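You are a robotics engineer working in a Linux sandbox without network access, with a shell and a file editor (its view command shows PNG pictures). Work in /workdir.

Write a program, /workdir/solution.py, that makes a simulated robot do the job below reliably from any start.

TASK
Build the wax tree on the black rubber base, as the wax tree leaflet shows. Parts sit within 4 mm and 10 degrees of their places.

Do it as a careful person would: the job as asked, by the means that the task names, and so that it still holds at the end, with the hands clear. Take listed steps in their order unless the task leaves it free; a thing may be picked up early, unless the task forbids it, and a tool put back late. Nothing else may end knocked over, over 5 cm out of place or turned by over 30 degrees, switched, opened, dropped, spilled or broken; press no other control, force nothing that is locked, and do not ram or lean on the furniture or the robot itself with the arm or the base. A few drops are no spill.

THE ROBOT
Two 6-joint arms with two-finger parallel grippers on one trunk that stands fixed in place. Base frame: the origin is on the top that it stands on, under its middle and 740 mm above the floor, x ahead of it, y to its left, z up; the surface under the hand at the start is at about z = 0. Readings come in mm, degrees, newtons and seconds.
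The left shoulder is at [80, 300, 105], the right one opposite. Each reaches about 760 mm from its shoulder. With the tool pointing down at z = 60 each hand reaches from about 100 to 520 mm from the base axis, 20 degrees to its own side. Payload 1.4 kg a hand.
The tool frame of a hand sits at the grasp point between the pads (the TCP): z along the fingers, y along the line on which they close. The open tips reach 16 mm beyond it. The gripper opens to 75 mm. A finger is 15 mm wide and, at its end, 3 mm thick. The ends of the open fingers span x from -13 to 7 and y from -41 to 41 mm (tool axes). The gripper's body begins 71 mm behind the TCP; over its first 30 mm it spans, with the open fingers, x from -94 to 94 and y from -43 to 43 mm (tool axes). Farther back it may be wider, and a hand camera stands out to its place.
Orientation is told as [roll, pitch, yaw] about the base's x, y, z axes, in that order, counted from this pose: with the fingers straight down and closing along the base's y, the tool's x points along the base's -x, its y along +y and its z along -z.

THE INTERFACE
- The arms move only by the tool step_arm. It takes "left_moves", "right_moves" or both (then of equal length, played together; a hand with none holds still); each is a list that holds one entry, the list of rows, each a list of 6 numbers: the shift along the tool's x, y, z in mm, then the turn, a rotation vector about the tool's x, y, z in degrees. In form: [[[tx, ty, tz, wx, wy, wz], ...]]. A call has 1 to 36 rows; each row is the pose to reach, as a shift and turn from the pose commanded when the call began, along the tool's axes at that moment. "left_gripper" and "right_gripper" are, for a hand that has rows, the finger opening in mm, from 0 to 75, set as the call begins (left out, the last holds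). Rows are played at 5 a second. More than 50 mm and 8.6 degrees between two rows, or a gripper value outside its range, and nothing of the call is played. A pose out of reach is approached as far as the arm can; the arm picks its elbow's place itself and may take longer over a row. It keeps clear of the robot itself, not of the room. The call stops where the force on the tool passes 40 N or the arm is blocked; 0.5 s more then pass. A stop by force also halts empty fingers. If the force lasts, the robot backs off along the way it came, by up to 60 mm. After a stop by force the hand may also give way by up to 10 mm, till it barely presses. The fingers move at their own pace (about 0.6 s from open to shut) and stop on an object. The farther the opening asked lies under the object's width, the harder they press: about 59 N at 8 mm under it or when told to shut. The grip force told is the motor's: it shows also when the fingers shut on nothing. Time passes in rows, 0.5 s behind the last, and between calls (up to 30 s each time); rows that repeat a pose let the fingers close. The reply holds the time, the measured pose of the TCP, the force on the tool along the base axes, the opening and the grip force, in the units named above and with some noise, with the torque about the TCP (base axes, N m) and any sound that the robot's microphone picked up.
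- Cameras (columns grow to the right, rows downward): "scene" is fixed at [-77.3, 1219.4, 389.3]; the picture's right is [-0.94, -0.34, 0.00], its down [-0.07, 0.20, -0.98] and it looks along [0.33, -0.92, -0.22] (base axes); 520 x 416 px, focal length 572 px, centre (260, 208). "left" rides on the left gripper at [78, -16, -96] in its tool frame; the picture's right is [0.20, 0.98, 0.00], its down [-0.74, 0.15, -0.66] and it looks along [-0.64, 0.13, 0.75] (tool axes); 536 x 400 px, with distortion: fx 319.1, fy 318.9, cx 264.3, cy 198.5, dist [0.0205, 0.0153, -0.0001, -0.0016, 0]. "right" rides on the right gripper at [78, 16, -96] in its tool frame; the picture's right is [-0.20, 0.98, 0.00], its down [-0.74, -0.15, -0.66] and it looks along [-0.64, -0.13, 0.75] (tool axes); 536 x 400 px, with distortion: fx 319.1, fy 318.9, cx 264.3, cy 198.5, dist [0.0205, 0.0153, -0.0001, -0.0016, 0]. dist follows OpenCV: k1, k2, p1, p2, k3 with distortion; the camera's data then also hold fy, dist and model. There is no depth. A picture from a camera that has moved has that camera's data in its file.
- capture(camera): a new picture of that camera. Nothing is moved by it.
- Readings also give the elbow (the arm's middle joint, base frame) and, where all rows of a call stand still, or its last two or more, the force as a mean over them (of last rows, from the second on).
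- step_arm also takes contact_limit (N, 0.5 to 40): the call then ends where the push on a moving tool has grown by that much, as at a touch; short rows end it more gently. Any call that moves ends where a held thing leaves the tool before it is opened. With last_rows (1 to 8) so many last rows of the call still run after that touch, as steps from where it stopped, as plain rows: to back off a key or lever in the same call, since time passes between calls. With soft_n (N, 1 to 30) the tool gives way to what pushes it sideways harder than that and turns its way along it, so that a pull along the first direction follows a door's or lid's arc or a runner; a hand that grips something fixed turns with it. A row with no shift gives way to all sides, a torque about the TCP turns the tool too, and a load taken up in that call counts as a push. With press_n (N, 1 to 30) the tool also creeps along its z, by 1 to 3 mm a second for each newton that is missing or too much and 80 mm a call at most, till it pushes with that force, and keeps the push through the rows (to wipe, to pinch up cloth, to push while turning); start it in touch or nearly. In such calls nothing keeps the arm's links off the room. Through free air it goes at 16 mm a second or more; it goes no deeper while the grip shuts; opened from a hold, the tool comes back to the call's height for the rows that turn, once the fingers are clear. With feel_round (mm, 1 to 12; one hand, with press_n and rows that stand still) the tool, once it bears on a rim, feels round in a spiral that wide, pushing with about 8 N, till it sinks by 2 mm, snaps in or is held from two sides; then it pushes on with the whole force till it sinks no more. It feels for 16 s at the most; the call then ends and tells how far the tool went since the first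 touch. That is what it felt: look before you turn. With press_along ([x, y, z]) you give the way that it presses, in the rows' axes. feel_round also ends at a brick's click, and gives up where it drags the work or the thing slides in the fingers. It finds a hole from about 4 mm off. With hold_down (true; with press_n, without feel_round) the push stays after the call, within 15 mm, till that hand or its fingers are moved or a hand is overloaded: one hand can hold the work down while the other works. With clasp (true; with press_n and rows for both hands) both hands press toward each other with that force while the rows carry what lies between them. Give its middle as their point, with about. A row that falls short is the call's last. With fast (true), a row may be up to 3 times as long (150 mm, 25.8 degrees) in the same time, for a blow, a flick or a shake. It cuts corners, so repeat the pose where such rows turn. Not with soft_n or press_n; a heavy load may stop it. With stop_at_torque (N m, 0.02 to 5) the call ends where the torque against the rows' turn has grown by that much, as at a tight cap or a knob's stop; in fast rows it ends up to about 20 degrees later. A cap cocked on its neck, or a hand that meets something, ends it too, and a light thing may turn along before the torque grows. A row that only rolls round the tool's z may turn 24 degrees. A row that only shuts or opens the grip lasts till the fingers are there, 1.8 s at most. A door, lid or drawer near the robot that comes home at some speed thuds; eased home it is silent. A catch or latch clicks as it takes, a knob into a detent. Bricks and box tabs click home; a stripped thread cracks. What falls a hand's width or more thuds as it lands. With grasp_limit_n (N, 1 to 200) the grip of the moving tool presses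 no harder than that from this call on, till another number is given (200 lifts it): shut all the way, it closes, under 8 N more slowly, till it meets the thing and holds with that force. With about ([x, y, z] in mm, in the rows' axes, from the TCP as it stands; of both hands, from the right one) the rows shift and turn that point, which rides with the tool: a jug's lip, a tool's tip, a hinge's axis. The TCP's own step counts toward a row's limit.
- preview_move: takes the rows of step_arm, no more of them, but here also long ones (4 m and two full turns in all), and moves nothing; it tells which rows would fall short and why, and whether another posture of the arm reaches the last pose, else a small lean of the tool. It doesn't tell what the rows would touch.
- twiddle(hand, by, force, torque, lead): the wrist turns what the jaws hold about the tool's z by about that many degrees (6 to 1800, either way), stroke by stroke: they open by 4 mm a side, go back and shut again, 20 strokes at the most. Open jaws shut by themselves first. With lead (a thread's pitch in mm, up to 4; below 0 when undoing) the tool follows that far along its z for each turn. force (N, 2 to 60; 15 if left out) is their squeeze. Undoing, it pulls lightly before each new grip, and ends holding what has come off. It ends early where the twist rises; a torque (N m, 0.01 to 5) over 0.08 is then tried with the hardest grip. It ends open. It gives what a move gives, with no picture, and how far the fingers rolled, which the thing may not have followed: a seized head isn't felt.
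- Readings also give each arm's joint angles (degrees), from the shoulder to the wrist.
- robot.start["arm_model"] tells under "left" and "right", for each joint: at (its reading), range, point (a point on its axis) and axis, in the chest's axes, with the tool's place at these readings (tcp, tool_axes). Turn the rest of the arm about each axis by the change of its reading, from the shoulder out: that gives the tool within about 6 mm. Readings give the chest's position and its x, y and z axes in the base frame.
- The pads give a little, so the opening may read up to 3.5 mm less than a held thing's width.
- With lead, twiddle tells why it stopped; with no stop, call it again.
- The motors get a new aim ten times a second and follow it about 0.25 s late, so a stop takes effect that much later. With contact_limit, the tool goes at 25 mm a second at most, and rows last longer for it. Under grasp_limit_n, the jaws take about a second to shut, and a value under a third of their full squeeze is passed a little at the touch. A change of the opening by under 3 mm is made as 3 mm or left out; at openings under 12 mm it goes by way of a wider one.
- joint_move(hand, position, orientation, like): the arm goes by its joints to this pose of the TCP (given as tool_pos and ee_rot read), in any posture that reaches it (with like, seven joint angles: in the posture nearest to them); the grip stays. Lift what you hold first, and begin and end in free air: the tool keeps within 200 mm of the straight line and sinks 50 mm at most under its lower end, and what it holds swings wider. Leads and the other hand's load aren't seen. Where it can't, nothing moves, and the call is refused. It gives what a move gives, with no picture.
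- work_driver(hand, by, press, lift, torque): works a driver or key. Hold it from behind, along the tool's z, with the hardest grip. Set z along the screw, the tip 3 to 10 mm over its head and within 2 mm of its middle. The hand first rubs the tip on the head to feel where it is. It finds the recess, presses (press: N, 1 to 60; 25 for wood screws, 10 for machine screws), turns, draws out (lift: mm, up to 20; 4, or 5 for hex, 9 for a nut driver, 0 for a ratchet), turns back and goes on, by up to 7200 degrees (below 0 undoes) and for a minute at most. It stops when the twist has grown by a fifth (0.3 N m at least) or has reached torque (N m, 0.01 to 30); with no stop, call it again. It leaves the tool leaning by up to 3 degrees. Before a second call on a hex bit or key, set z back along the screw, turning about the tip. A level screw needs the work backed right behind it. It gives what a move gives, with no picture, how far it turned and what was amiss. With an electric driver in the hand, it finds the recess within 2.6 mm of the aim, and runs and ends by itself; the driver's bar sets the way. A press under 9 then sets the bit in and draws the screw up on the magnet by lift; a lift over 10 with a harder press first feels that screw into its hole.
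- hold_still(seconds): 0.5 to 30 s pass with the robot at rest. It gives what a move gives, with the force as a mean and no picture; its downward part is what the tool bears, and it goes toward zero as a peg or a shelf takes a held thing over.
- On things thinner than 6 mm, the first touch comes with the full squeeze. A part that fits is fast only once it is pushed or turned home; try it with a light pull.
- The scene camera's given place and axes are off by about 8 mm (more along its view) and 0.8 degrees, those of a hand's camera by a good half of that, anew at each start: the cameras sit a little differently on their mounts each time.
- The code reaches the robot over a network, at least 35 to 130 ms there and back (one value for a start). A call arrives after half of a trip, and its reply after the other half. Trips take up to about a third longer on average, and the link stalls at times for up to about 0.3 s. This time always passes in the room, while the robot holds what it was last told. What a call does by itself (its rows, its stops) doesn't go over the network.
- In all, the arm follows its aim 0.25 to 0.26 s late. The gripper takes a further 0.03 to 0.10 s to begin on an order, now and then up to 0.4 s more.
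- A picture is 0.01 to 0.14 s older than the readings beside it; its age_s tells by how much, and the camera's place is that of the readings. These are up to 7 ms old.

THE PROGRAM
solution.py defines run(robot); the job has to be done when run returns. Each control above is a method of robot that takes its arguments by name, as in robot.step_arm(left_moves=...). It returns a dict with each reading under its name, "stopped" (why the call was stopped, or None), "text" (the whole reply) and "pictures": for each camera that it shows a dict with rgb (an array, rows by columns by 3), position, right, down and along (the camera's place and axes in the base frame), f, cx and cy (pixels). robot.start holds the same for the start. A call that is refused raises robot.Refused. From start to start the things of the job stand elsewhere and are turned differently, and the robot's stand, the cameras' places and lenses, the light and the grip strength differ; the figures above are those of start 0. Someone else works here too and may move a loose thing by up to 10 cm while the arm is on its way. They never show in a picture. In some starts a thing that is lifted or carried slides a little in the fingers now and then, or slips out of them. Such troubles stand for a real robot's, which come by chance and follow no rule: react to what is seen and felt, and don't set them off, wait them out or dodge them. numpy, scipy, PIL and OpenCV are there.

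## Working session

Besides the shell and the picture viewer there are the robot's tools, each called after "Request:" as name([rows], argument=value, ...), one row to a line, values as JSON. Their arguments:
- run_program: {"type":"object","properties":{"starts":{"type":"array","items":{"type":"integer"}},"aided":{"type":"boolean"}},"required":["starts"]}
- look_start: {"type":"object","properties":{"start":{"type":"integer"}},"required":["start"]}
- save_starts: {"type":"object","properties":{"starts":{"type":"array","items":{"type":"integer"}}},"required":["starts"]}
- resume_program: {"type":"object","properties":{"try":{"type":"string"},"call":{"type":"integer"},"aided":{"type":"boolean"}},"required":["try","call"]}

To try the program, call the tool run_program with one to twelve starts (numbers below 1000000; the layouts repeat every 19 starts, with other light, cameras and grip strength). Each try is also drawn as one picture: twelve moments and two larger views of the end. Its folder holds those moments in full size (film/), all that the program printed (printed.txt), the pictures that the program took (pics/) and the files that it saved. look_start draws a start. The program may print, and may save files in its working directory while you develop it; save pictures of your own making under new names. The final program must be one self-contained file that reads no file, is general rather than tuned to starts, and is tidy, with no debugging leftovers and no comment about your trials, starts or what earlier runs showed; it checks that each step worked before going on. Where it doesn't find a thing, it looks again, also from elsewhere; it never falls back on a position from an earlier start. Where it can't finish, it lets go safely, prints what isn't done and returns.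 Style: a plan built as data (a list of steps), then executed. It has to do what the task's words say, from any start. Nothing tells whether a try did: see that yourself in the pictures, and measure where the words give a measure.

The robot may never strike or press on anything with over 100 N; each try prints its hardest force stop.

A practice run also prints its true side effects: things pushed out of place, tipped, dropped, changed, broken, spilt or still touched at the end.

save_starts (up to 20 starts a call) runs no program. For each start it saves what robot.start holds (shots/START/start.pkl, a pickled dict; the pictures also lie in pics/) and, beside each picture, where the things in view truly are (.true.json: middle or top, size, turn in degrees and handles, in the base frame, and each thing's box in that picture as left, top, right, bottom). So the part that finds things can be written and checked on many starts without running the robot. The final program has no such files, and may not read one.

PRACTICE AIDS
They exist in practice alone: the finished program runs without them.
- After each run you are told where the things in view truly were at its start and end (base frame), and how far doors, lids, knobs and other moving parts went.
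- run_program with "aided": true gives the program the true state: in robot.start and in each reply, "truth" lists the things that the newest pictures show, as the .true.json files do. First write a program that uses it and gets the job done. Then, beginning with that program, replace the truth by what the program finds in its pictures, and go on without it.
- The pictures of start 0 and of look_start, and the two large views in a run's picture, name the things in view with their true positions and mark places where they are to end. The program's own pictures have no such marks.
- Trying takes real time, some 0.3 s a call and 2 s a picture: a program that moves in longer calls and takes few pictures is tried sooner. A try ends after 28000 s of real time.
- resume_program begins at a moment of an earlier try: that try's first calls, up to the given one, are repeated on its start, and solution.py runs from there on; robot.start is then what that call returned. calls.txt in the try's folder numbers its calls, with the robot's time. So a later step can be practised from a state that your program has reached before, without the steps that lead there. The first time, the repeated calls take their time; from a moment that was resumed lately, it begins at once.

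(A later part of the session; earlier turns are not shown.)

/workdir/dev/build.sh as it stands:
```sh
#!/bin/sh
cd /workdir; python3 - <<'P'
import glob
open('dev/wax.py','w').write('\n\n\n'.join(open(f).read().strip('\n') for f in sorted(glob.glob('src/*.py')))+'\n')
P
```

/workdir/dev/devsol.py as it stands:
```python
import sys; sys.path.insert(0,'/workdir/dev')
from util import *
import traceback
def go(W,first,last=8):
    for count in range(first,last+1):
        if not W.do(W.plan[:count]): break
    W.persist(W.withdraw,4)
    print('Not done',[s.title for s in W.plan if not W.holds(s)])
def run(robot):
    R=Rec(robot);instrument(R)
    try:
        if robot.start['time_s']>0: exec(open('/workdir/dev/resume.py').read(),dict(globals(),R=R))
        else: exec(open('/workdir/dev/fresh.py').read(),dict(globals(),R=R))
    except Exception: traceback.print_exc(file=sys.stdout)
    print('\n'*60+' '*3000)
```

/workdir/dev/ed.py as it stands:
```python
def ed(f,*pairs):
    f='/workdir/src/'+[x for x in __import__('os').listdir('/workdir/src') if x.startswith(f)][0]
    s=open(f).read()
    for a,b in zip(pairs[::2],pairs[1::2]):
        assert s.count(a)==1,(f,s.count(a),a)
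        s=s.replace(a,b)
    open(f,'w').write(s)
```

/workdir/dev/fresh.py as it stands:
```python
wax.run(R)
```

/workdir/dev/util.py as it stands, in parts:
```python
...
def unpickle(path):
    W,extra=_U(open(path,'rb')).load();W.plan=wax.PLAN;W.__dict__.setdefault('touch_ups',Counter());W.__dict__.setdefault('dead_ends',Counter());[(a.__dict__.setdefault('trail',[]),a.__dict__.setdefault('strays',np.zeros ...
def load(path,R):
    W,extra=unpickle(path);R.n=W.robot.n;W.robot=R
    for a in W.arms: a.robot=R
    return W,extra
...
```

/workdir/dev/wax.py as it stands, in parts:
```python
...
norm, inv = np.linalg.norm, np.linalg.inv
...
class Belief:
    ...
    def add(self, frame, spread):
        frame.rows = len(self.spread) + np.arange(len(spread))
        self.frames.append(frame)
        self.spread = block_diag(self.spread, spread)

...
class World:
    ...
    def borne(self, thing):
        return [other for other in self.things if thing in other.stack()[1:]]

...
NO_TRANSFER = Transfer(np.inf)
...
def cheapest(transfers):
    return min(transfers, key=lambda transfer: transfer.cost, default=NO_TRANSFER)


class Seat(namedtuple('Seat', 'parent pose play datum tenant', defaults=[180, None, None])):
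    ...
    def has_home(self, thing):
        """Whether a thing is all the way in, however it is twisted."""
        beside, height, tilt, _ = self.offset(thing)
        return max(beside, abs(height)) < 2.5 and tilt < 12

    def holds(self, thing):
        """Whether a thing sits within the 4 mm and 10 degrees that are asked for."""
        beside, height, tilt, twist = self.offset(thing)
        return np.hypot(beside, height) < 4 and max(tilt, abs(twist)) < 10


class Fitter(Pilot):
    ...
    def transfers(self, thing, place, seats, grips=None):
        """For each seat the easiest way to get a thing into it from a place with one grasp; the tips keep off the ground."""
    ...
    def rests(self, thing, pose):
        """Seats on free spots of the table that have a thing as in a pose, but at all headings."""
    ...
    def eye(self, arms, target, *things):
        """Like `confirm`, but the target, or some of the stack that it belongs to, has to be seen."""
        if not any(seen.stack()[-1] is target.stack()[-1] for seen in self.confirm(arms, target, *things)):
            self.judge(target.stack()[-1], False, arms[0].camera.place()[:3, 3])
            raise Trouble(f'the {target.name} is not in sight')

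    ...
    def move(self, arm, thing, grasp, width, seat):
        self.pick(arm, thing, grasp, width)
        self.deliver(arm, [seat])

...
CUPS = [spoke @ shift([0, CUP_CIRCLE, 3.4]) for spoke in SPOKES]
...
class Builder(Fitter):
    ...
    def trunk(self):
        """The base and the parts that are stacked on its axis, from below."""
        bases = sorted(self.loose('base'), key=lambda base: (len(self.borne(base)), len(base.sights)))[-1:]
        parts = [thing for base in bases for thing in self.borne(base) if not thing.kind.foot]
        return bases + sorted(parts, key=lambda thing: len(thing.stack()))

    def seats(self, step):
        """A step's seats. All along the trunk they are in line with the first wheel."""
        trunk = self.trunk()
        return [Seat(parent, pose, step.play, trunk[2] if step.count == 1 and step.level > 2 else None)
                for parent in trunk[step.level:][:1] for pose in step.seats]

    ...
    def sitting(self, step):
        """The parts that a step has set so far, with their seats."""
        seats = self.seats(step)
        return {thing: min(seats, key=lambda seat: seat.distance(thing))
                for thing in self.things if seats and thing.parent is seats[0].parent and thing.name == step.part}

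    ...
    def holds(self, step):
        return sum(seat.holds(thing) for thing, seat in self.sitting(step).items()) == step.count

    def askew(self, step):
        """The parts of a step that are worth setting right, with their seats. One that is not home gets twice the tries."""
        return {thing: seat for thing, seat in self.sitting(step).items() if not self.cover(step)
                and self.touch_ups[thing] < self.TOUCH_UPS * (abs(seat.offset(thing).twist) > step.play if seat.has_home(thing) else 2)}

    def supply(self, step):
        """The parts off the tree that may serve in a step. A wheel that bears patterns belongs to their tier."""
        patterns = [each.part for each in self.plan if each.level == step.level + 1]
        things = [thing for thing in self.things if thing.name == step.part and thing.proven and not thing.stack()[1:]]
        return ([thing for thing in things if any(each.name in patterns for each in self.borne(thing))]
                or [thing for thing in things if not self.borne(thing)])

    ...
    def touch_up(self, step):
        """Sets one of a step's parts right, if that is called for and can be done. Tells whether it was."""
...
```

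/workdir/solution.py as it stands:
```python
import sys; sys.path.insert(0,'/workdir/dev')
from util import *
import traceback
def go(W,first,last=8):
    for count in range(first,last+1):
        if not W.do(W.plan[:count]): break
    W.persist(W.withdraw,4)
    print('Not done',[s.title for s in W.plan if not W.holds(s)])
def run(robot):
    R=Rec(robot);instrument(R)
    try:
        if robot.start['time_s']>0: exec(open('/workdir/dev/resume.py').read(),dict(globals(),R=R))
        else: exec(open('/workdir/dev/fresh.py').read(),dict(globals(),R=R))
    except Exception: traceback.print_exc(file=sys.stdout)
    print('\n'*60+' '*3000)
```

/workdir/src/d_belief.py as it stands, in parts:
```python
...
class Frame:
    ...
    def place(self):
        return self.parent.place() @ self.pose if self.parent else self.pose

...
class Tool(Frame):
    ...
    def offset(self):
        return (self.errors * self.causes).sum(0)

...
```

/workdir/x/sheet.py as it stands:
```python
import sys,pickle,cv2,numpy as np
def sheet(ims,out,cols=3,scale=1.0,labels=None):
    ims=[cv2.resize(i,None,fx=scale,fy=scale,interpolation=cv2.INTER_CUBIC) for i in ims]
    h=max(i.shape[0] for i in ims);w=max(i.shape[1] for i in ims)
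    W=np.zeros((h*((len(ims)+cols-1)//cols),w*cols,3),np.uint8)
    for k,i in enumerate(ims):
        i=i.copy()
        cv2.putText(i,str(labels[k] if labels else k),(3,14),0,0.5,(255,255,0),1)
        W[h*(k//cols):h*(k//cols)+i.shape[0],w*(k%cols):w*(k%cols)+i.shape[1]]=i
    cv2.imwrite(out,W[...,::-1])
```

```bash
cd /workdir; cat dev/judge.py; for r in 020 021 024 025; do for d in runs/${r}_*; do echo -n "$d "; grep ^TREE $d/printed.txt | tail -1; done; done | sed 's/runs.//;s/TREE//'
```

```text
# judge.py run [starts]: the true tree at the last sight of each part
from util import *
import glob
def judge(d,verbose=True):
    st={};b=None;pats=[]
    for l in records(d+'/looks.pkl'):
        T=l['truth'] or []
        for t in T:
            if 'rubber' in t['name']: b=np.array(t['centre'][:2])
        if b is None: continue
        for t in T:
            c=np.array(t['centre'])
            if not t['name'].startswith('wax') or norm(c[:2]-b)>40: continue
            nm=t['name'].split()[1][:2].replace('ru','wh').replace('sp','bu');z=c[2]
            zs={'bu':[28],'wh':[66,112,158],'ri':[60],'cr':[102],'dr':[151],'st':[199]}[nm]
            if min(abs(z-np.array(zs)))>3: continue
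            t=dict(t,n=l['n'],h=heading(c[:2]-b),nm=nm)
            if nm in('ri','cr','dr'):
                pats=[p for p in pats if p['nm']!=nm or abs(wrap(p['h']-t['h']))>30]+[t]
            else: st[nm+(str(int(round((z-20)/46))) if nm=='wh' else '')]=t
    if 'wh1' not in st: print(d,'no tree');return
    ref=st['wh1']['yaw'];o=[]
    for k in 'wh2','wh3','st':
        if k in st: o.append(f"{k} {wrap(st[k]['yaw']-ref,36):+.0f}/{st[k]['tilt']}")
    for nm,w in ('ri','wh1'),('cr','wh2'),('dr','wh3'):
        if w not in st: continue
        o.append(nm+' '+' '.join(f"{wrap(p['yaw']-st[w]['yaw'],36):+.0f}/{p['tilt']}" for p in sorted(pats,key=lambda p:p['h']) if p['nm']==nm))
    print(d.split('/')[-1],' | '.join(o))
if __name__=='__main__':
    for d in sorted(sum([glob.glob(f'/workdir/runs/{int(sys.argv[1]):03d}_start{s}') for s in sys.argv[2:] or ['*']],[])): judge(d)
020_start10  
020_start11  wh(45.6 l1 y-1) ri(2.8 l3 y-1) wh(29.8 l3 y16) dr(3.3 l4 y0) dr(2.9 l1 y-1) dr(3.3 l8 y6) dr(3.1 l7 y-6) dr(3.3 l7 y-1) st(45.8 l1 y2) cr(2.9 l0 y5) cr(3.3 l7 y1) cr(2.9 l0 y-1) ri(3.2 l8 y4) ri(3.2 l8 y-5) ri(3.1 l7 y-3) cr(3.1 l0 y0) ri(3.3 l8 y3) cr(3.0 l0 y2) wh(45.9 l1 y1) bu(8.1 l3 y15)
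020_start12  wh(45.8 l1 y-2) ri(3.4 l6 y12) wh(30.7 l8 y2) dr(3.1 l6 y-1) dr(3.1 l0 y-2) dr(3.4 l5 y0) dr(3.0 l7 y-4) bu(6.8 l7 y-13) st(45.9 l1 y-1) cr(3.1 l8 y-4) cr(3.2 l8 y8) ri(3.3 l5 y-17) cr(3.1 l7 y6) ri(3.2 l8 y1) cr(3.2 l8 y13) ri(3.5 l8 y13) cr(3.0 l0 y-9) ri(3.4 l7 y-16) wh(46.0 l1 y-5) dr(3.1 l7 y4)
020_start13  wh(29.2 l2 y-11) dr(3.1 l7 y0) dr(3.2 l4 y1) st(46.0 l0 y-2) wh(45.9 l0 y0) dr(3.2 l6 y-0) dr(3.1 l5 y2) cr(3.2 l6 y3) cr(3.0 l0 y-0) ri(3.1 l6 y1) bu(8.5 l1 y3) cr(3.1 l1 y-3) ri(3.3 l8 y-4) ri(3.2 l7 y-4) cr(3.1 l7 y0) cr(3.2 l8 y1) ri(3.2 l8 y5) ri(3.2 l7 y-5) dr(3.2 l7 y-3) wh(45.9 l1 y1)
020_start14  bu(8.2 l1 y-3) dr(3.0 l0 y1) dr(3.2 l1 y-5) wh(45.9 l1 y-1) wh(29.4 l1 y-4) wh(45.8 l1 y1) dr(3.3 l7 y3) cr(3.0 l0 y1) ri(3.1 l1 y3) dr(3.2 l7 y3) cr(3.1 l0 y-0) cr(3.0 l0 y1) ri(3.2 l7 y-1) cr(2.9 l0 y3) ri(3.2 l8 y5) ri(3.2 l8 y-4) dr(3.0 l5 y-0) cr(3.1 l1 y1) ri(3.2 l8 y4) st(45.9 l0 y-2)
020_start9  
021_start10  wh(46.0 l0 y-9) dr(3.1 l7 y-6) wh(45.8 l1 y-1) dr(3.1 l6 y6) dr(3.2 l6 y-4) dr(3.0 l0 y4) st(46.1 l0 y1) dr(3.2 l7 y-0) cr(3.1 l0 y4) cr(3.2 l6 y3) ri(3.3 l7 y-1) cr(3.1 l6 y-5) ri(3.1 l0 y2) ri(3.1 l6 y-4) cr(3.3 l7 y1) ri(3.0 l0 y-0) cr(3.3 l7 y1) ri(3.3 l6 y1) wh(29.4 l1 y-4) bu(8.3 l0 y-2)
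021_start12  wh(29.5 l0 y-8) dr(3.2 l7 y3) dr(3.3 l7 y3) dr(3.1 l8 y-5) dr(3.2 l6 y4) bu(8.4 l1 y-10) st(46.0 l0 y2) dr(3.3 l8 y-4) cr(3.1 l0 y2) cr(3.1 l8 y3) ri(2.7 l1 y-3) ri(3.0 l1 y-1) cr(3.2 l8 y-3) ri(3.2 l7 y-3) ri(3.2 l1 y-1) cr(3.1 l5 y3) cr(2.9 l1 y2) ri(3.0 l7 y-3) wh(45.9 l2 y-1) wh(45.9 l1 y-2)
021_start15  wh(29.1 l5 y-13) wh(45.7 l0 y0) dr(3.1 l8 y4) st(46.0 l0 y1) dr(3.1 l7 y0) dr(3.0 l5 y3) dr(3.2 l7 y-2) cr(3.0 l1 y1) cr(3.0 l0 y2) cr(3.0 l0 y2) cr(3.1 l0 y3) ri(3.0 l0 y0) ri(3.1 l8 y2) bu(8.8 l5 y-9) cr(3.0 l0 y2) ri(3.2 l7 y4) ri(3.2 l8 y-2) ri(3.1 l7 y-4) wh(45.9 l0 y-0) dr(3.2 l6 y2)
021_start16  wh(45.7 l0 y-3) bu(8.8 l1 y-0) dr(3.3 l6 y3) dr(3.2 l0 y-3) dr(3.0 l0 y4) cr(3.1 l8 y-5) cr(3.0 l0 y-1) cr(3.2 l1 y-1) cr(3.2 l8 y-4) ri(3.0 l8 y4) ri(3.0 l0 y0) ri(2.9 l0 y3) ri(3.2 l8 y-4) ri(3.1 l0 y4) cr(3.3 l7 y4) wh(29.1 l1 y11) dr(3.2 l6 y4) dr(3.3 l8 y4) st(46.0 l1 y1) wh(45.9 l0 y-4)
021_start17  wh(45.7 l1 y-1) wh(29.6 l3 y6) dr(3.2 l0 y1) wh(46.0 l0 y1) dr(3.3 l6 y4) bu(8.8 l3 y-6) st(46.1 l0 y-1) cr(3.3 l7 y-1) cr(3.1 l7 y1) ri(3.2 l8 y-4) cr(3.0 l0 y1) ri(3.0 l0 y1) cr(3.2 l7 y2) cr(3.2 l0 y-0) ri(3.2 l0 y2) ri(3.1 l1 y-1) ri(3.1 l0 y-1) dr(3.1 l0 y-0) dr(3.0 l0 y-0) dr(3.4 l7 y-5)
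021_start9  bu(8.0 l2 y-15) cr(3.1 l0 y-2) ri(3.0 l0 y-2) wh(29.5 l2 y-1) cr(3.0 l0 y-3) ri(3.0 l1 y-3) cr(3.1 l6 y2) cr(3.0 l0 y1) ri(3.2 l8 y3) ri(3.0 l0 y5) ri(3.0 l0 y2) wh(45.9 l0 y-1)
024_start18  bu +0/0 | wh -1/0 | ri -2/0 +1/0 +4/0 +2/0 -0/0 | wh +2/0 | cr -0/0 +1/0 +1/0 -3/0 -1/0 | wh -0/0 | dr -2/4 +3/0 +0/7 -0/5 +2/0 | st -2/0
024_start20  bu +0/0 | wh -0/0 | ri -1/0 -1/0 +1/0 +5/7 -0/0 | wh +2/0 | cr +5/8 +3/0 +1/0 -0/0 -3/0 | wh -1/0 | dr -2/4 -1/5 +0/7 -0/6 +0/5 | st +1/0
024_start21  bu -0/0 | wh +3/0 | ri +4/8 -2/1 -1/0 +1/1 +2/0 | wh +0/1
024_start22  bu -0/0 | wh +2/0 | ri +4/0 +1/0 -4/8 -1/0 +0/0 | wh -1/0 | cr +2/7 +3/1 -0/0 -0/0 +1/7 | wh +1/0 | dr +0/0 +2/6 -5/8 +0/7 +1/1 | st +3/0
024_start23  bu +0/0 | wh -1/0 | ri -2/0 +0/0 +2/0 -1/0 -4/7 | wh -0/0 | cr +0/0 +0/0 -0/0 -2/7 +1/0 | wh -1/0 | dr -1/0 -1/6 +2/0 -2/7 | st -1/0
024_start24  bu +0/0 | wh -2/0 | ri +2/0 +2/0 -4/8 +0/0 +1/0 | wh -2/0 | cr +4/8 -2/0 +0/0 +1/0 -1/1 | wh +0/0 | dr +3/0 -1/0 +3/0 -4/8 +2/7 | st +1/0
024_start25  bu -0/0 | wh -1/0 | ri +4/6 -1/6 +5/7 -2/6 +1/6 | wh -1/0 | cr -1/5 +1/7 -4/7 +14/8 +0/6 | wh +1/0 | dr -1/7 -1/1 -0/6 | st -1/0
024_start26  bu +0/0 | wh +2/0 | ri +0/0 +2/0 -0/0 -0/0 +0/0 | wh -2/0 | cr -1/0 -0/0 -1/7 +1/0 +0/0 | wh -1/0 | dr -2/0 -0/4 -1/0 +3/4 +3/8 | st -3/1
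024_start27  bu +0/0 | wh -0/0 | ri +0/6 -2/0 -0/0 -5/0 -3/0 | wh +0/0 | cr -2/0 -3/0 +1/0 +5/0 -1/0 | wh -1/0 | dr -2/0 +1/0 +2/0 -1/7 +1/7 | st +1/0
024_start28  bu -0/0 | wh -1/0 | ri +4/1 -2/0 -4/1 -6/1 +5/8 | wh -0/0 | cr +1/0 -1/0 -3/8 -0/0 -0/0 | wh -1/0 | dr -1/0 +3/0 +1/1 -0/1 +4/0 | st -0/0
024_start30  bu -0/0 | wh -2/0 | ri -1/1 -1/8 +2/0 -2/6 +2/0 | wh +2/0 | cr +0/0 -1/0 -1/7 +2/0 -0/0 | wh -2/0 | dr +1/0 +2/6 +5/8 +0/8 +2/0 | st +3/0
024_start38  bu -0/0 | wh -2/0 | ri -0/0 +1/7 +0/0 -3/7 +0/0 | wh +2/0 | cr +0/7 -1/7 +1/0 -3/6 -1/0 | wh -0/1 | dr -0/0 -1/6 +1/3 +0/0 -1/0 | st +2/0
025_start21  bu -0/0 | wh +2/0 | ri +2/0 -0/0 +3/0 +3/0 -2/9 | wh +1/0 | cr -4/0 +2/0 +4/7 -0/1 +0/0 | wh +3/0 | dr -5/3 -1/6 +0/7 -2/1 -1/6 | st +2/0
025_start23  bu -0/11 | wh -2/11(b2.4 h1.1) | ri -1/8 +2/6 -2/5 -1/7 +2/5 | wh +0/0 | cr -3/7 -4/7 +3/8 -0/8 +1/8 | wh -1/1 | dr -22/9 +4/1 -12/6 -11/4
025_start25  bu +0/0 | wh -3/0 | ri +2/0 +1/0 +3/0 -1/0 -1/0 | wh +2/0 | cr +3/0 -1/1 +1/0 +3/7 +0/0 | wh +1/1 | dr -0/6 +1/2 +5/5 -2/0 | st +3/1
025_start29  bu -0/0 | wh -3/0 | ri -0/7 -4/5 +1/7 +0/6 -0/6 | wh +2/0 | cr -1/6 +3/0 -5/7 +8/7 -4/0 | wh +0/0 | dr +1/5 -1/0 | st -1/0
```

```bash
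cd /workdir/dev; OMP_NUM_THREADS=1 python3 judge.py 24 2>&1 | cut -c1-250;  OMP_NUM_THREADS=1 python3 judge.py 21 2>&1 | cut -c1-250; grep -h -E "STRAIGHTEN" ../runs/02[0-5]_*/printed.txt | paste - - | cut -c1-200
```

```text
024_start18 wh2 +1/0 | wh3 -1/0 | ri +1/0 +4/0 +2/0 +0/0 -2/0 | cr -1/0 +0/0 +1/0 +1/0 -3/0 | dr +4/0 +0/5
024_start20 wh2 +2/0 | wh3 -1/0 | ri -1/0 +1/0 +8/7 +0/0 -1/0 | cr +0/0 -3/0 +5/8 +3/0 +1/0 | dr +1/7 +0/6
024_start21 wh2 +1/0 | ri +5/8 -1/0 -1/0 +1/0 +2/0 | cr 
024_start22 wh2 -1/0 | wh3 +1/0 | ri +0/0 +4/0 +2/0 -4/8 -1/0 | cr +3/7 +4/0 +1/0 +0/0 +2/7 | dr +3/8 -6/8
024_start23 wh2 +0/0 | wh3 -1/0 | ri -2/0 +0/0 +2/0 -1/0 -5/8 | cr +1/0 +0/0 +0/0 +0/0 -3/8 | dr -1/7
024_start24 wh2 -2/0 | wh3 +0/0 | ri +1/0 +2/0 +2/0 -5/8 +0/0 | cr -2/0 +0/0 +1/0 -1/0 +4/8 | dr +0/0
024_start25 wh2 -1/0 | wh3 +1/0 | ri +1/7 +4/7 -1/8 +4/7 -2/7 | cr +0/7 +1/7 -4/8 +13/8 +1/7 | dr -2/7 -2/0
024_start26 wh2 -1/0 | wh3 +0/0 | ri +0/0 +0/0 +2/0 +0/0 +0/0 | cr +0/0 -2/0 -1/0 -2/8 +1/0 | dr -2/2
024_start27 wh2 +0/0 | wh3 -2/0 | ri -2/0 +0/0 -5/0 -4/0 +1/8 | cr -2/0 -3/0 +1/0 +5/0 -1/0 | dr -2/0 +1/0 -1/8 +0/4
024_start28 wh2 +0/0 | wh3 +0/0 | ri -6/0 +4/8 +4/0 -2/0 -4/0 | cr +0/0 +1/0 -2/0 -5/8 +0/0 | dr +3/1
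024_start30 wh2 +2/0 | wh3 -1/0 | ri +1/0 -1/0 +1/7 +2/0 -2/8 | cr +0/0 -1/0 -2/7 +2/0 -1/0 | dr +1/0
024_start38 wh2 +2/0 | wh3 +0/0 | ri -4/8 +1/7 +0/7 +5/8 +1/4 | cr +1/7 +0/7 +0/1 -3/7 -1/0 | dr -2/8 +1/0
021_start10 wh2 -1/0 | wh3 -10/0 | ri -2/7 +1/7 +3/8 -4/8 -1/0 | cr +3/8 +3/0 -5/8 -4/8 +4/8 | dr -5/7
021_start12 wh2 -1/0 | wh3 -2/0 | ri -2/1 -1/1 +0/2 -5/7 -4/8 | cr -4/8 +2/7 +2/8 +4/8 +2/7 | dr -4/8
021_start15 wh2 +0/0 | wh3 +0/0 | ri +5/8 -4/8 +0/0 +5/8 -4/8 | cr +3/0 +2/0 +3/0 +1/0 +2/0 | dr +1/7 +2/8
021_start16 wh2 -3/0 | wh3 -7/0 | ri +4/8 +3/0 +0/0 -4/8 +3/0 | cr -4/8 -4/8 -1/0 +4/8 -1/0 | dr +5/8 +3/7
021_start17 wh2 -1/0 | wh3 +0/0 | ri -1/0 +1/0 +3/0 +0/0 -4/8 | cr +3/8 -1/8 +0/0 +1/0 +0/8 | dr +2/0 +5/8 +0/0
021_start9 wh2 -1/0 | ri -2/0 +5/0 -2/0 +5/8 +3/0 | cr -2/0 -2/0 +0/0 +1/7
STRAIGHTEN 1101 wheel [ 0.32 -0.12  0.57 -7.83]	STRAIGHTENED 1125 wheel [ 0.31 -0.61  0.13 -0.31]
STRAIGHTEN 1125 drop [ 0.58 -0.56  6.71 -7.76]	STRAIGHTENED 1154 drop [ 4.99 -2.75  2.26  3.5 ]
STRAIGHTEN 1154 drop [ 0.17 -0.75  5.74 -8.1 ]	STRAIGHTENED 1179 drop [ 1.07 -0.4   7.44  3.6 ]
STRAIGHTEN 1179 drop [ 0.97 -0.67  2.96  9.77]	STRAIGHTENED 1197 drop [ 1.1  -0.03  0.86 -2.71]
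STRAIGHTEN 1197 drop [ 1.08 -0.49  6.85  9.28]	STRAIGHTENED 1233 drop [ 0.77 -0.22  6.48  4.42]
STRAIGHTEN 1233 drop [ 1.41 -0.31  2.51  8.75]	STRAIGHTENED 1254 drop [ 1.54 -0.57  2.16 -0.78]
STRAIGHTEN 1254 drop [  0.3    0.03   0.84 -20.87]	STRAIGHTENED 1315 drop [ 1.95 -0.79  5.94  0.39]
STRAIGHTEN 1391 crescent [  0.1   -0.34   5.73 -10.29]	STRAIGHTENED 1412 crescent [ 0.53 -0.54  2.09 -1.65]
STRAIGHTEN 1412 crescent [ 0.49 -0.27  6.63 16.92]	STRAIGHTENED 1451 crescent [ 0.23 -0.11  6.86  6.61]
STRAIGHTEN 1451 crescent [ 1.19 -0.03  1.83 13.16]	STRAIGHTENED 1478 crescent [ 0.16 -0.43  0.8   0.38]
STRAIGHTEN 1478 crescent [ 0.09 -0.49  0.37 17.91]	STRAIGHTENED 1513 crescent [1.28 0.1  7.04 0.15]
STRAIGHTEN 1562 drop [ 0.43  0.19  4.36 12.56]	STRAIGHTENED 1589 drop [ 1.58 -0.41  7.36  2.13]
STRAIGHTEN 1589 drop [  0.46  -0.39   5.87 -18.01]	STRAIGHTENED 1618 drop [ 0.48 -0.07  7.73  1.19]
STRAIGHTEN 1618 drop [  1.23  -0.34   6.44 -10.09]	STRAIGHTENED 1649 drop [ 0.27  0.11  4.85 -0.36]
STRAIGHTEN 1649 drop [  0.66  -0.13   5.79 -11.89]	STRAIGHTENED 1678 drop [ 1.05  0.04 10.23 -4.36]
STRAIGHTEN 1678 drop [ 0.79 -0.22  8.18 14.12]	STRAIGHTENED 1701 drop [0.48 0.01 5.34 2.37]
STRAIGHTEN 1705 drop [  0.06  -0.03   6.78 -42.75]	STRAIGHTENED 1720 drop [  0.39  -0.22   8.06 -47.9 ]
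STRAIGHTEN 1125 drop [  0.27   0.01   4.96 -13.45]	STRAIGHTENED 1149 drop [ 0.67 -0.6   5.71 -8.11]
STRAIGHTEN 1149 drop [ 1.05 -0.08  2.44  7.09]	STRAIGHTENED 1168 drop [ 0.5  -0.28  5.64  0.  ]
STRAIGHTEN 1168 drop [  0.58  -0.12   7.96 -11.79]	STRAIGHTENED 1195 drop [ 0.79 -0.08  1.17  5.05]
STRAIGHTEN 1195 drop [  0.37  -0.24   0.56 -12.82]	STRAIGHTENED 1222 drop [ 0.4  -0.11  6.14 -1.13]
STRAIGHTEN 1222 drop [ 0.17 -0.37  0.12  3.8 ]	STRAIGHTENED 1241 drop [ 0.25 -0.49  2.31 -0.78]
STRAIGHTEN 1241 drop [ 0.31 -0.3   0.26  0.74]	STRAIGHTENED 1259 drop [ 0.29 -0.1   1.96 -1.06]
STRAIGHTEN 1259 drop [0.44 0.19 6.8  5.88]	STRAIGHTENED 1262 drop [0.44 0.19 6.8  5.88]
STRAIGHTEN 1264 drop [ 0.03 -0.57  0.56  0.28]	STRAIGHTENED 1281 drop [ 0.23 -0.42  0.95  0.19]
STRAIGHTEN 1281 drop [ 0.21 -0.29  0.6  -1.18]	STRAIGHTENED 1304 drop [ 0.23 -0.64  0.35 -0.19]
STRAIGHTEN 360 ring [ 0.52 -0.19  5.65 13.65]	STRAIGHTENED 390 ring [ 0.27 -0.51  6.77  0.13]
STRAIGHTEN 390 ring [  0.43  -0.38   0.59 -11.93]	STRAIGHTENED 419 ring [ 0.79 -0.26  6.76 -1.6 ]
STRAIGHTEN 419 ring [ 0.22  0.15  6.37 -9.67]	STRAIGHTENED 444 ring [ 0.58 -0.16  6.96  0.04]
STRAIGHTEN 381 ring [  0.61  -0.06   7.36 -17.26]	STRAIGHTENED 412 ring [ 0.23 -0.51  5.   -0.32]
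STRAIGHTEN 412 ring [ 0.1  -0.06  0.17 22.64]	STRAIGHTENED 444 ring [ 0.53 -0.42  4.75  1.06]
STRAIGHTEN 444 ring [ 0.75 -0.21  6.76  8.81]	STRAIGHTENED 469 ring [ 0.25 -2.72  1.72  1.19]
STRAIGHTEN 754 crescent [  0.16  -0.16   6.17 -14.59]	STRAIGHTENED 785 crescent [ 0.34 -0.22  0.26 -1.14]
```

```bash
cd /workdir; cat > dev/e1.py <<'E'
from ed import ed
ed('i_', '''        return norm(self.offset(thing))
''', '''        return norm(np.multiply(self.offset(thing), [1, 1, 0.1, 0.1]))
''')
ed('j_', '''2, CUPS, 8.5)''','''2, CUPS, 7)''','''3, CUPS, 8.5)''','''3, CUPS, 7)''','''4, CUPS, 8.5)''','''4, CUPS, 7)''',
'''        self.plan, self.touch_ups, self.dead_ends = plan, Counter(), Counter()
''','''        self.plan, self.touch_ups, self.dead_ends, self.reopened = plan, Counter(), Counter(), set()
''',
'''        """The parts of a step that are worth setting right, with their seats. One that is not home gets twice the tries."""
        return {thing: seat for thing, seat in self.sitting(step).items() if not self.cover(step)
                and self.touch_ups[thing] < self.TOUCH_UPS * (abs(seat.offset(thing).twist) > step.play if seat.has_home(thing) else 2)}
''','''        """The parts of a step that are worth setting right, with their seats. One that is not home gets twice the tries,
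        and one that is out of bounds is worth taking a single part off the tree again."""
        cover = self.cover(step)
        if cover and (self.borne(cover[0]) or step.title in self.reopened or self.holds(step)):
            return {}
        return {thing: seat for thing, seat in self.sitting(step).items()
                if self.touch_ups[thing] < self.TOUCH_UPS * (abs(seat.offset(thing).twist) > step.play if seat.has_home(thing) else 2)}
''',
'''    def bring(self, step):
        """Brings one of a step's parts; what covers its seats has to come off first."""
        transfer = NO_TRANSFER
        if self.supply(step) and self.cover(step):
            top = self.cover(step)[-1]
            transfer = cheapest(self.transfers(top, top.place(), self.rests(top, np.eye(4))))
''','''    def removal(self):
        """The transfer that takes the top of the trunk down to the table."""
        top = self.trunk()[-1]
        return cheapest(self.transfers(top, top.place(), self.rests(top, np.eye(4))))

    def bring(self, step):
        """Brings one of a step's parts; what covers its seats has to come off first."""
        transfer = NO_TRANSFER
        if self.supply(step) and self.cover(step):
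            transfer = self.removal()
''',
'''        """Sets one of a step's parts right, if that is called for and can be done. Tells whether it was."""
        for thing, seat in self.askew(step).items():
            home, grips = seat.has_home(thing), list(self.grips(thing.kind, thing.place()))
''','''        """Makes a move to set one of a step's parts right, if that is called for and can be done. Tells whether it did."""
        for thing, seat in self.askew(step).items():
            if self.cover(step):
                self.reopened.add(step.title)
                transfer = self.removal()
                if transfer.cost < self.AWKWARD:
                    self.move(*transfer[1:])
                return True
            home, grips = seat.has_home(thing), list(self.grips(thing.kind, thing.place()))
''',
'''        for step in due:
            self.bring(step)
        return not due and not any(map(self.touch_up, steps))
''','''        for step in steps:
            if any(step is each for each in due):
                self.bring(step)
                return False
            if self.touch_up(step):
                return False
        return True
''')
E
cd dev && python3 e1.py && cd .. && sh dev/build.sh
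sed -i "s/W.__dict__.setdefault('dead_ends',Counter());/W.__dict__.setdefault('dead_ends',Counter());W.__dict__.setdefault('reopened',set());/" dev/util.py
cat > dev/resume.py <<'E'
W,_=load('/workdir/runs/026_start25/ck_1203.pkl',R)
go(W,8)
E
tail -3 runs/026_start25/calls.txt; head -2 runs/026_start25/calls.txt
```

```text
1205 1557.9 s step_arm
1206 1560.9 s step_arm
1207 1563.0 s step_arm
1 0.8 s joint_move
2 0.8 s capture
```

```bash
cd /workdir; sed -i 's/if any(step is each for each in due):/if step in due:/' src/j_plan.py; sh dev/build.sh
```

```text
(no output)
```

Request:
resume_program(try="026_start25", call=1203, aided=true)

```text
start 25: the program ran to its end; ended at 1673 s after 104 calls; force stops 0; side effects: none; picture: runs/027_start25/film.png
truly, at the start (base frame, mm): rubber sprue base middle [356.0, 237.0, 13.0], turned -124.0 degrees; wax sprue button middle [228.0, 587.0, 21.0], turned -30.0 degrees; wax runner wheel middle [128.0, 481.0, 29.0], turned 130.0 degrees; wax ring pattern middle [170.0, 29.0, 24.0], turned -80.0 degrees; wax ring pattern middle [216.0, 37.0, 24.0], turned -80.0 degrees; wax ring pattern middle [261.0, 45.0, 24.0], turned -80.0 degrees; wax ring pattern middle [306.0, 53.0, 24.0], turned -80.0 degrees; wax ring pattern middle [352.0, 61.0, 24.0], turned -80.0 degrees; wax runner wheel middle [345.0, 567.0, 29.0], turned -156.0 degrees; wax crescent pattern middle [162.0, 79.0, 20.0], turned -80.0 degrees; wax crescent pattern middle [207.0, 87.0, 20.0], turned -80.0 degrees; wax crescent pattern middle [253.0, 94.0, 20.0], turned -80.0 degrees; wax crescent pattern middle [298.0, 102.0, 20.0], turned -80.0 degrees; wax crescent pattern middle [343.0, 110.0, 20.0], turned -80.0 degrees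; wax runner wheel middle [476.0, 535.0, 29.0], turned -129.0 degrees; wax drop pattern middle [273.0, 380.0, 24.0], turned -93.0 degrees
truly, at the end (base frame, mm): rubber sprue base middle [356.0, 237.0, 13.0], turned -124.0 degrees; wax sprue button middle [356.0, 237.0, 28.0], turned 168.0 degrees; wax runner wheel middle [358.0, 235.0, 66.0], turned 58.0 degrees; wax ring pattern middle [348.0, 207.0, 60.0], turned -13.0 degrees; wax ring pattern middle [382.0, 221.0, 60.0], turned 61.0 degrees; wax ring pattern middle [379.0, 257.0, 60.0], turned -50.0 degrees; wax ring pattern middle [344.0, 265.0, 60.0], turned 21.0 degrees; wax ring pattern middle [325.0, 234.0, 60.0], turned -84.0 degrees; wax runner wheel middle [358.0, 239.0, 112.0], turned 131.0 degrees; wax crescent pattern middle [343.0, 265.0, 102.0], turned 24.0 degrees; wax crescent pattern middle [349.0, 206.0, 102.0], turned -13.0 degrees; wax crescent pattern middle [382.0, 221.0, 102.0], turned 61.0 degrees; wax crescent pattern middle [380.0, 257.0, 102.0], turned -44.0 degrees; wax crescent pattern middle [324.0, 234.0, 102.0], turned -81.0 degrees; wax runner wheel middle [355.0, 239.0, 158.0], turned -159.0 degrees; wax drop pattern middle [325.0, 235.0, 151.0], turned -84.0 degrees
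```

```bash
cd /workdir; grep -E "PICK|choose|Not done|TREE|STRAI|Trying|!!" runs/027_start25/printed.txt | cut -c1-220
```

```text
TREE bu -0/0 | wh -2/0 | ri +2/0 +1/0 +3/0 -1/0 -1/0 | wh +1/0 | cr +3/0 -1/0 +1/0 +3/7 +0/0 | wh -0/0 | dr +0/8 -4/8 -2/0 +1/0 +11/1 | st -0/0
PICK 1203 left star(339.6,233.3,175.4 y-15 l0.4 e17 m0) width 7 tilt 35
   !! 1204 ["left joints allow a turn about the tool's z of: [120.0, -130.0]"]
TREE bu -0/0 | wh -2/0 | ri +2/0 +1/0 +3/0 -1/0 -1/0 | wh +1/0 | cr +3/0 -1/0 +1/0 +3/7 +0/0 | wh -0/0 | dr +0/8 -4/8 -2/0 +1/0 +11/1
STRAIGHTEN 1223 drop [ 0.36 -0.55  0.68 10.9 ]
PICK 1223 left drop(309.2,231.6,132.3 y104 l0.7 e10 m0) width 6 tilt 25
   !! 1224 ["right joints allow a turn about the tool's z of: [100.0, -100.0]"]
STRAIGHTENED 1258 drop [ 0.25 -0.01  3.4   4.31]
TREE bu -0/0 | wh -1/0 | ri +2/0 +1/0 +3/0 -1/0 -1/0 | wh +1/0 | cr +3/0 -1/0 +1/0 +4/7 +0/0 | wh -2/0 | dr +4/1 +0/7 -2/0 +1/6 +4/3
choose cost 5  0.0 s
PICK 1258 left star(232.7,517.3,0.1 y-0 l0.3 e17 m0) width 7 tilt 30
TREE bu -0/0 | wh -1/0 | ri +2/0 +1/0 +3/0 -1/0 -1/0 | wh +1/0 | cr +3/0 -1/0 +1/0 +4/7 +0/0 | wh -2/0 | dr +5/0 -3/7 -2/0 -1/7 +4/1 | st -2/0
Not done []
```

View /workdir/runs/027_start25/film.png

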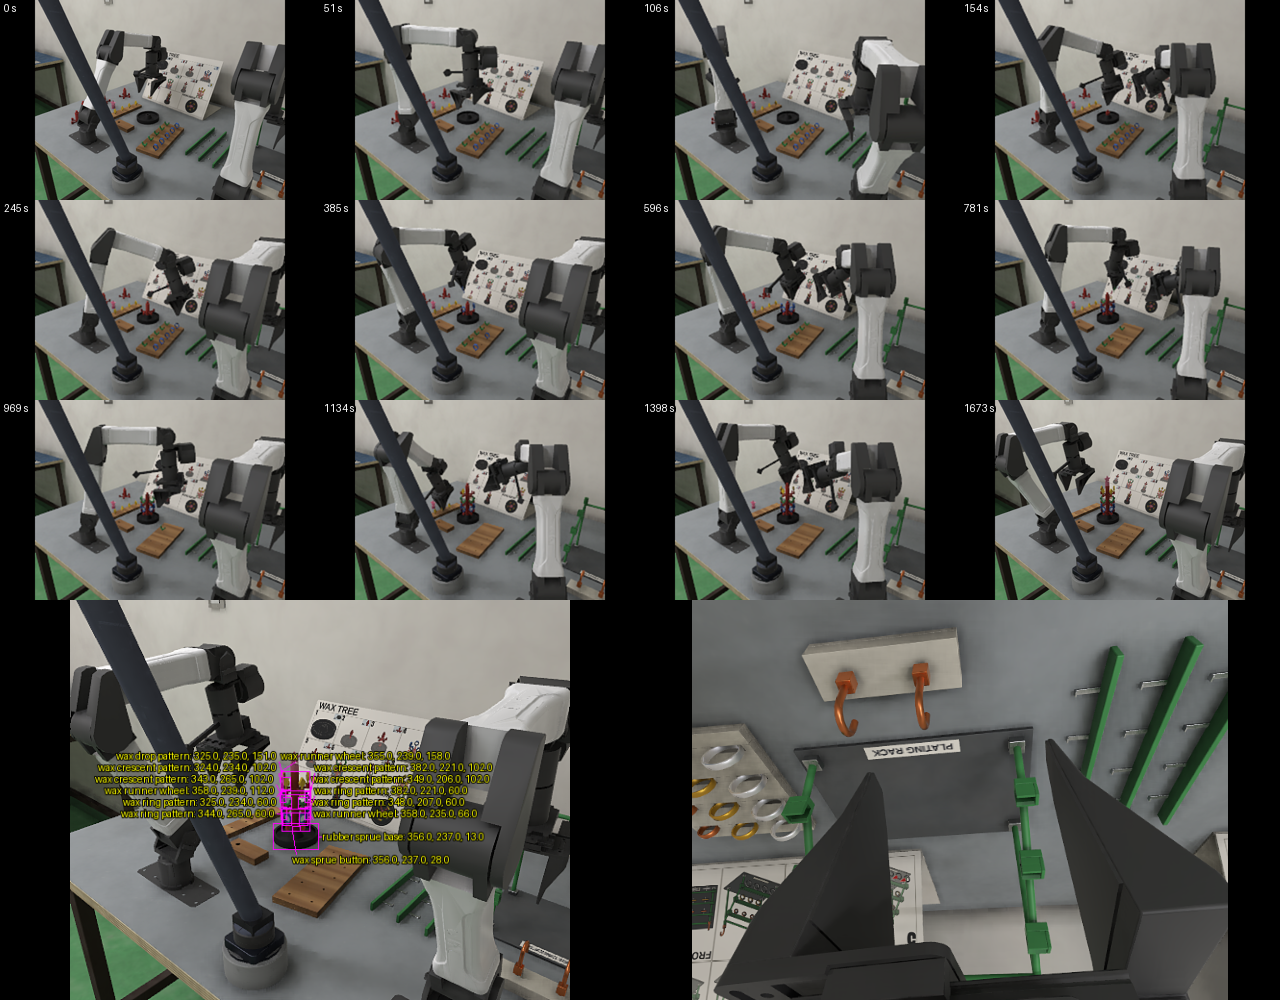

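```bash
cd /workdir; cp dev/wax.py solution.py
```

```text
(no output)
```

Request:
run_program(starts=[31,32])

```text
start 31: the program ran to its end; ended at 960 s after 894 calls; force stops 0; side effects: none; picture: runs/028_start31/film.png
truly, at the start (base frame, mm): rubber sprue base middle [343.0, -28.0, 13.0], turned -34.0 degrees; wax runner wheel middle [80.0, 148.0, 29.0], turned 94.0 degrees; wax ring pattern middle [215.0, -285.0, 24.0], turned -66.0 degrees; wax ring pattern middle [257.0, -266.0, 24.0], turned -66.0 degrees; wax ring pattern middle [299.0, -247.0, 24.0], turned -66.0 degrees; wax ring pattern middle [341.0, -228.0, 24.0], turned -66.0 degrees; wax ring pattern middle [383.0, -209.0, 24.0], turned -66.0 degrees; wax runner wheel middle [323.0, 281.0, 29.0], turned 12.0 degrees; wax crescent pattern middle [195.0, -239.0, 20.0], turned -66.0 degrees; wax crescent pattern middle [237.0, -220.0, 20.0], turned -66.0 degrees; wax crescent pattern middle [278.0, -201.0, 20.0], turned -66.0 degrees; wax crescent pattern middle [320.0, -182.0, 20.0], turned -66.0 degrees; wax crescent pattern middle [362.0, -163.0, 20.0], turned -66.0 degrees; wax runner wheel middle [580.0, 247.0, 29.0], turned -88.0 degrees; wax drop pattern middle [365.0, 145.0, 24.0], turned -87.0 degrees; wax drop pattern middle [411.0, 147.0, 24.0], turned -87.0 degrees
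truly, at the end (base frame, mm): rubber sprue base middle [343.0, -28.0, 13.0], turned -34.0 degrees; wax sprue button middle [343.0, -28.0, 28.0], turned 119.0 degrees; wax runner wheel middle [343.0, -31.0, 112.0], turned 12.0 degrees; wax ring pattern middle [314.0, -42.0, 60.0], turned -56.0 degrees; wax ring pattern middle [373.0, -31.0, 60.0], turned 85.0 degrees; wax ring pattern middle [355.0, 0.0, 60.0], turned -25.0 degrees; wax ring pattern middle [320.0, -7.0, 60.0], turned 47.0 degrees; wax ring pattern middle [348.0, -58.0, 60.0], turned 12.0 degrees; wax runner wheel middle [343.0, -31.0, 66.0], turned 12.0 degrees; wax crescent pattern middle [349.0, -59.0, 102.0], turned -166.0 degrees; wax crescent pattern middle [373.0, -31.0, 102.0], turned 86.0 degrees; wax crescent pattern middle [355.0, 0.0, 102.0], turned -23.0 degrees; wax crescent pattern middle [316.0, -44.0, 102.0], turned 118.0 degrees; wax crescent pattern middle [319.0, -7.0, 102.0], turned -130.0 degrees; wax runner wheel middle [340.0, -26.0, 158.0], turned -132.0 degrees; wax drop pattern middle [374.0, -32.0, 151.0], turned -96.0 degrees
The wax tree stands as the leaflet shows it.

start 32: the program ran to its end; ended at 1083 s after 924 calls; force stops 0; side effects: none; picture: runs/028_start32/film.png
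truly, at the start (base frame, mm): rubber sprue base middle [349.0, 88.0, 13.0], turned -100.0 degrees; wax sprue button middle [191.0, -34.0, 21.0], turned -41.0 degrees; wax runner wheel middle [140.0, 201.0, 29.0], turned -47.0 degrees; wax ring pattern middle [136.0, -158.0, 24.0], turned -87.0 degrees; wax ring pattern middle [182.0, -155.0, 24.0], turned -87.0 degrees; wax ring pattern middle [228.0, -153.0, 24.0], turned -87.0 degrees; wax ring pattern middle [274.0, -150.0, 24.0], turned -87.0 degrees; wax runner wheel middle [232.0, 328.0, 29.0], turned 63.0 degrees; wax crescent pattern middle [133.0, -108.0, 20.0], turned -87.0 degrees; wax crescent pattern middle [179.0, -105.0, 20.0], turned -87.0 degrees; wax crescent pattern middle [225.0, -103.0, 20.0], turned -87.0 degrees; wax crescent pattern middle [271.0, -101.0, 20.0], turned -87.0 degrees; wax crescent pattern middle [317.0, -98.0, 20.0], turned -87.0 degrees; wax runner wheel middle [384.0, 316.0, 29.0], turned 95.0 degrees; wax drop pattern middle [258.0, 197.0, 24.0], turned -87.0 degrees; wax drop pattern middle [304.0, 199.0, 24.0], turned -87.0 degrees
truly, at the end (base frame, mm): rubber sprue base middle [349.0, 88.0, 13.0], turned -100.0 degrees; wax runner wheel middle [350.0, 90.0, 158.0], turned 152.0 degrees; wax drop pattern middle [352.0, 57.0, 151.0], turned 8.0 degrees; wax drop pattern middle [378.0, 82.0, 151.0], turned -100.0 degrees; wax drop pattern middle [363.0, 115.0, 151.0], turned -29.0 degrees; wax star pattern middle [348.0, 88.0, 199.0], turned 150.0 degrees; pronged bar middle [350.0, -330.0, 9.0], turned 0.0 degrees; pronged bar middle [350.0, -274.0, 9.0], turned 0.0 degrees; pronged bar middle [350.0, -386.0, 9.0], turned 0.0 degrees; wide pattern board middle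 [227.0, -128.0, 7.0], turned -87.0 degrees; narrow pattern board middle [352.0, 201.0, 7.0], turned -87.0 degrees; copper hook middle [238.0, -530.0, 38.0], turned -90.0 degrees; sprue block middle [225.0, 70.0, 9.0], turned -90.0 degrees; hook block middle [225.0, -560.0, 10.0], turned -90.0 degrees; plating rack frame middle [390.0, -560.0, 108.0], turned -90.0 degrees; wax tree leaflet middle [588.0, 143.0, 133.0], turned -89.0 degrees
The wax tree stands as the leaflet shows it.
```

```bash
cd /workdir; cp dev/devsol.py solution.py; cat dev/fresh.py; df -h /workdir | tail -1
```

```text
wax.run(R)
/dev/vda        252G  5.3G   76G   7% /
```

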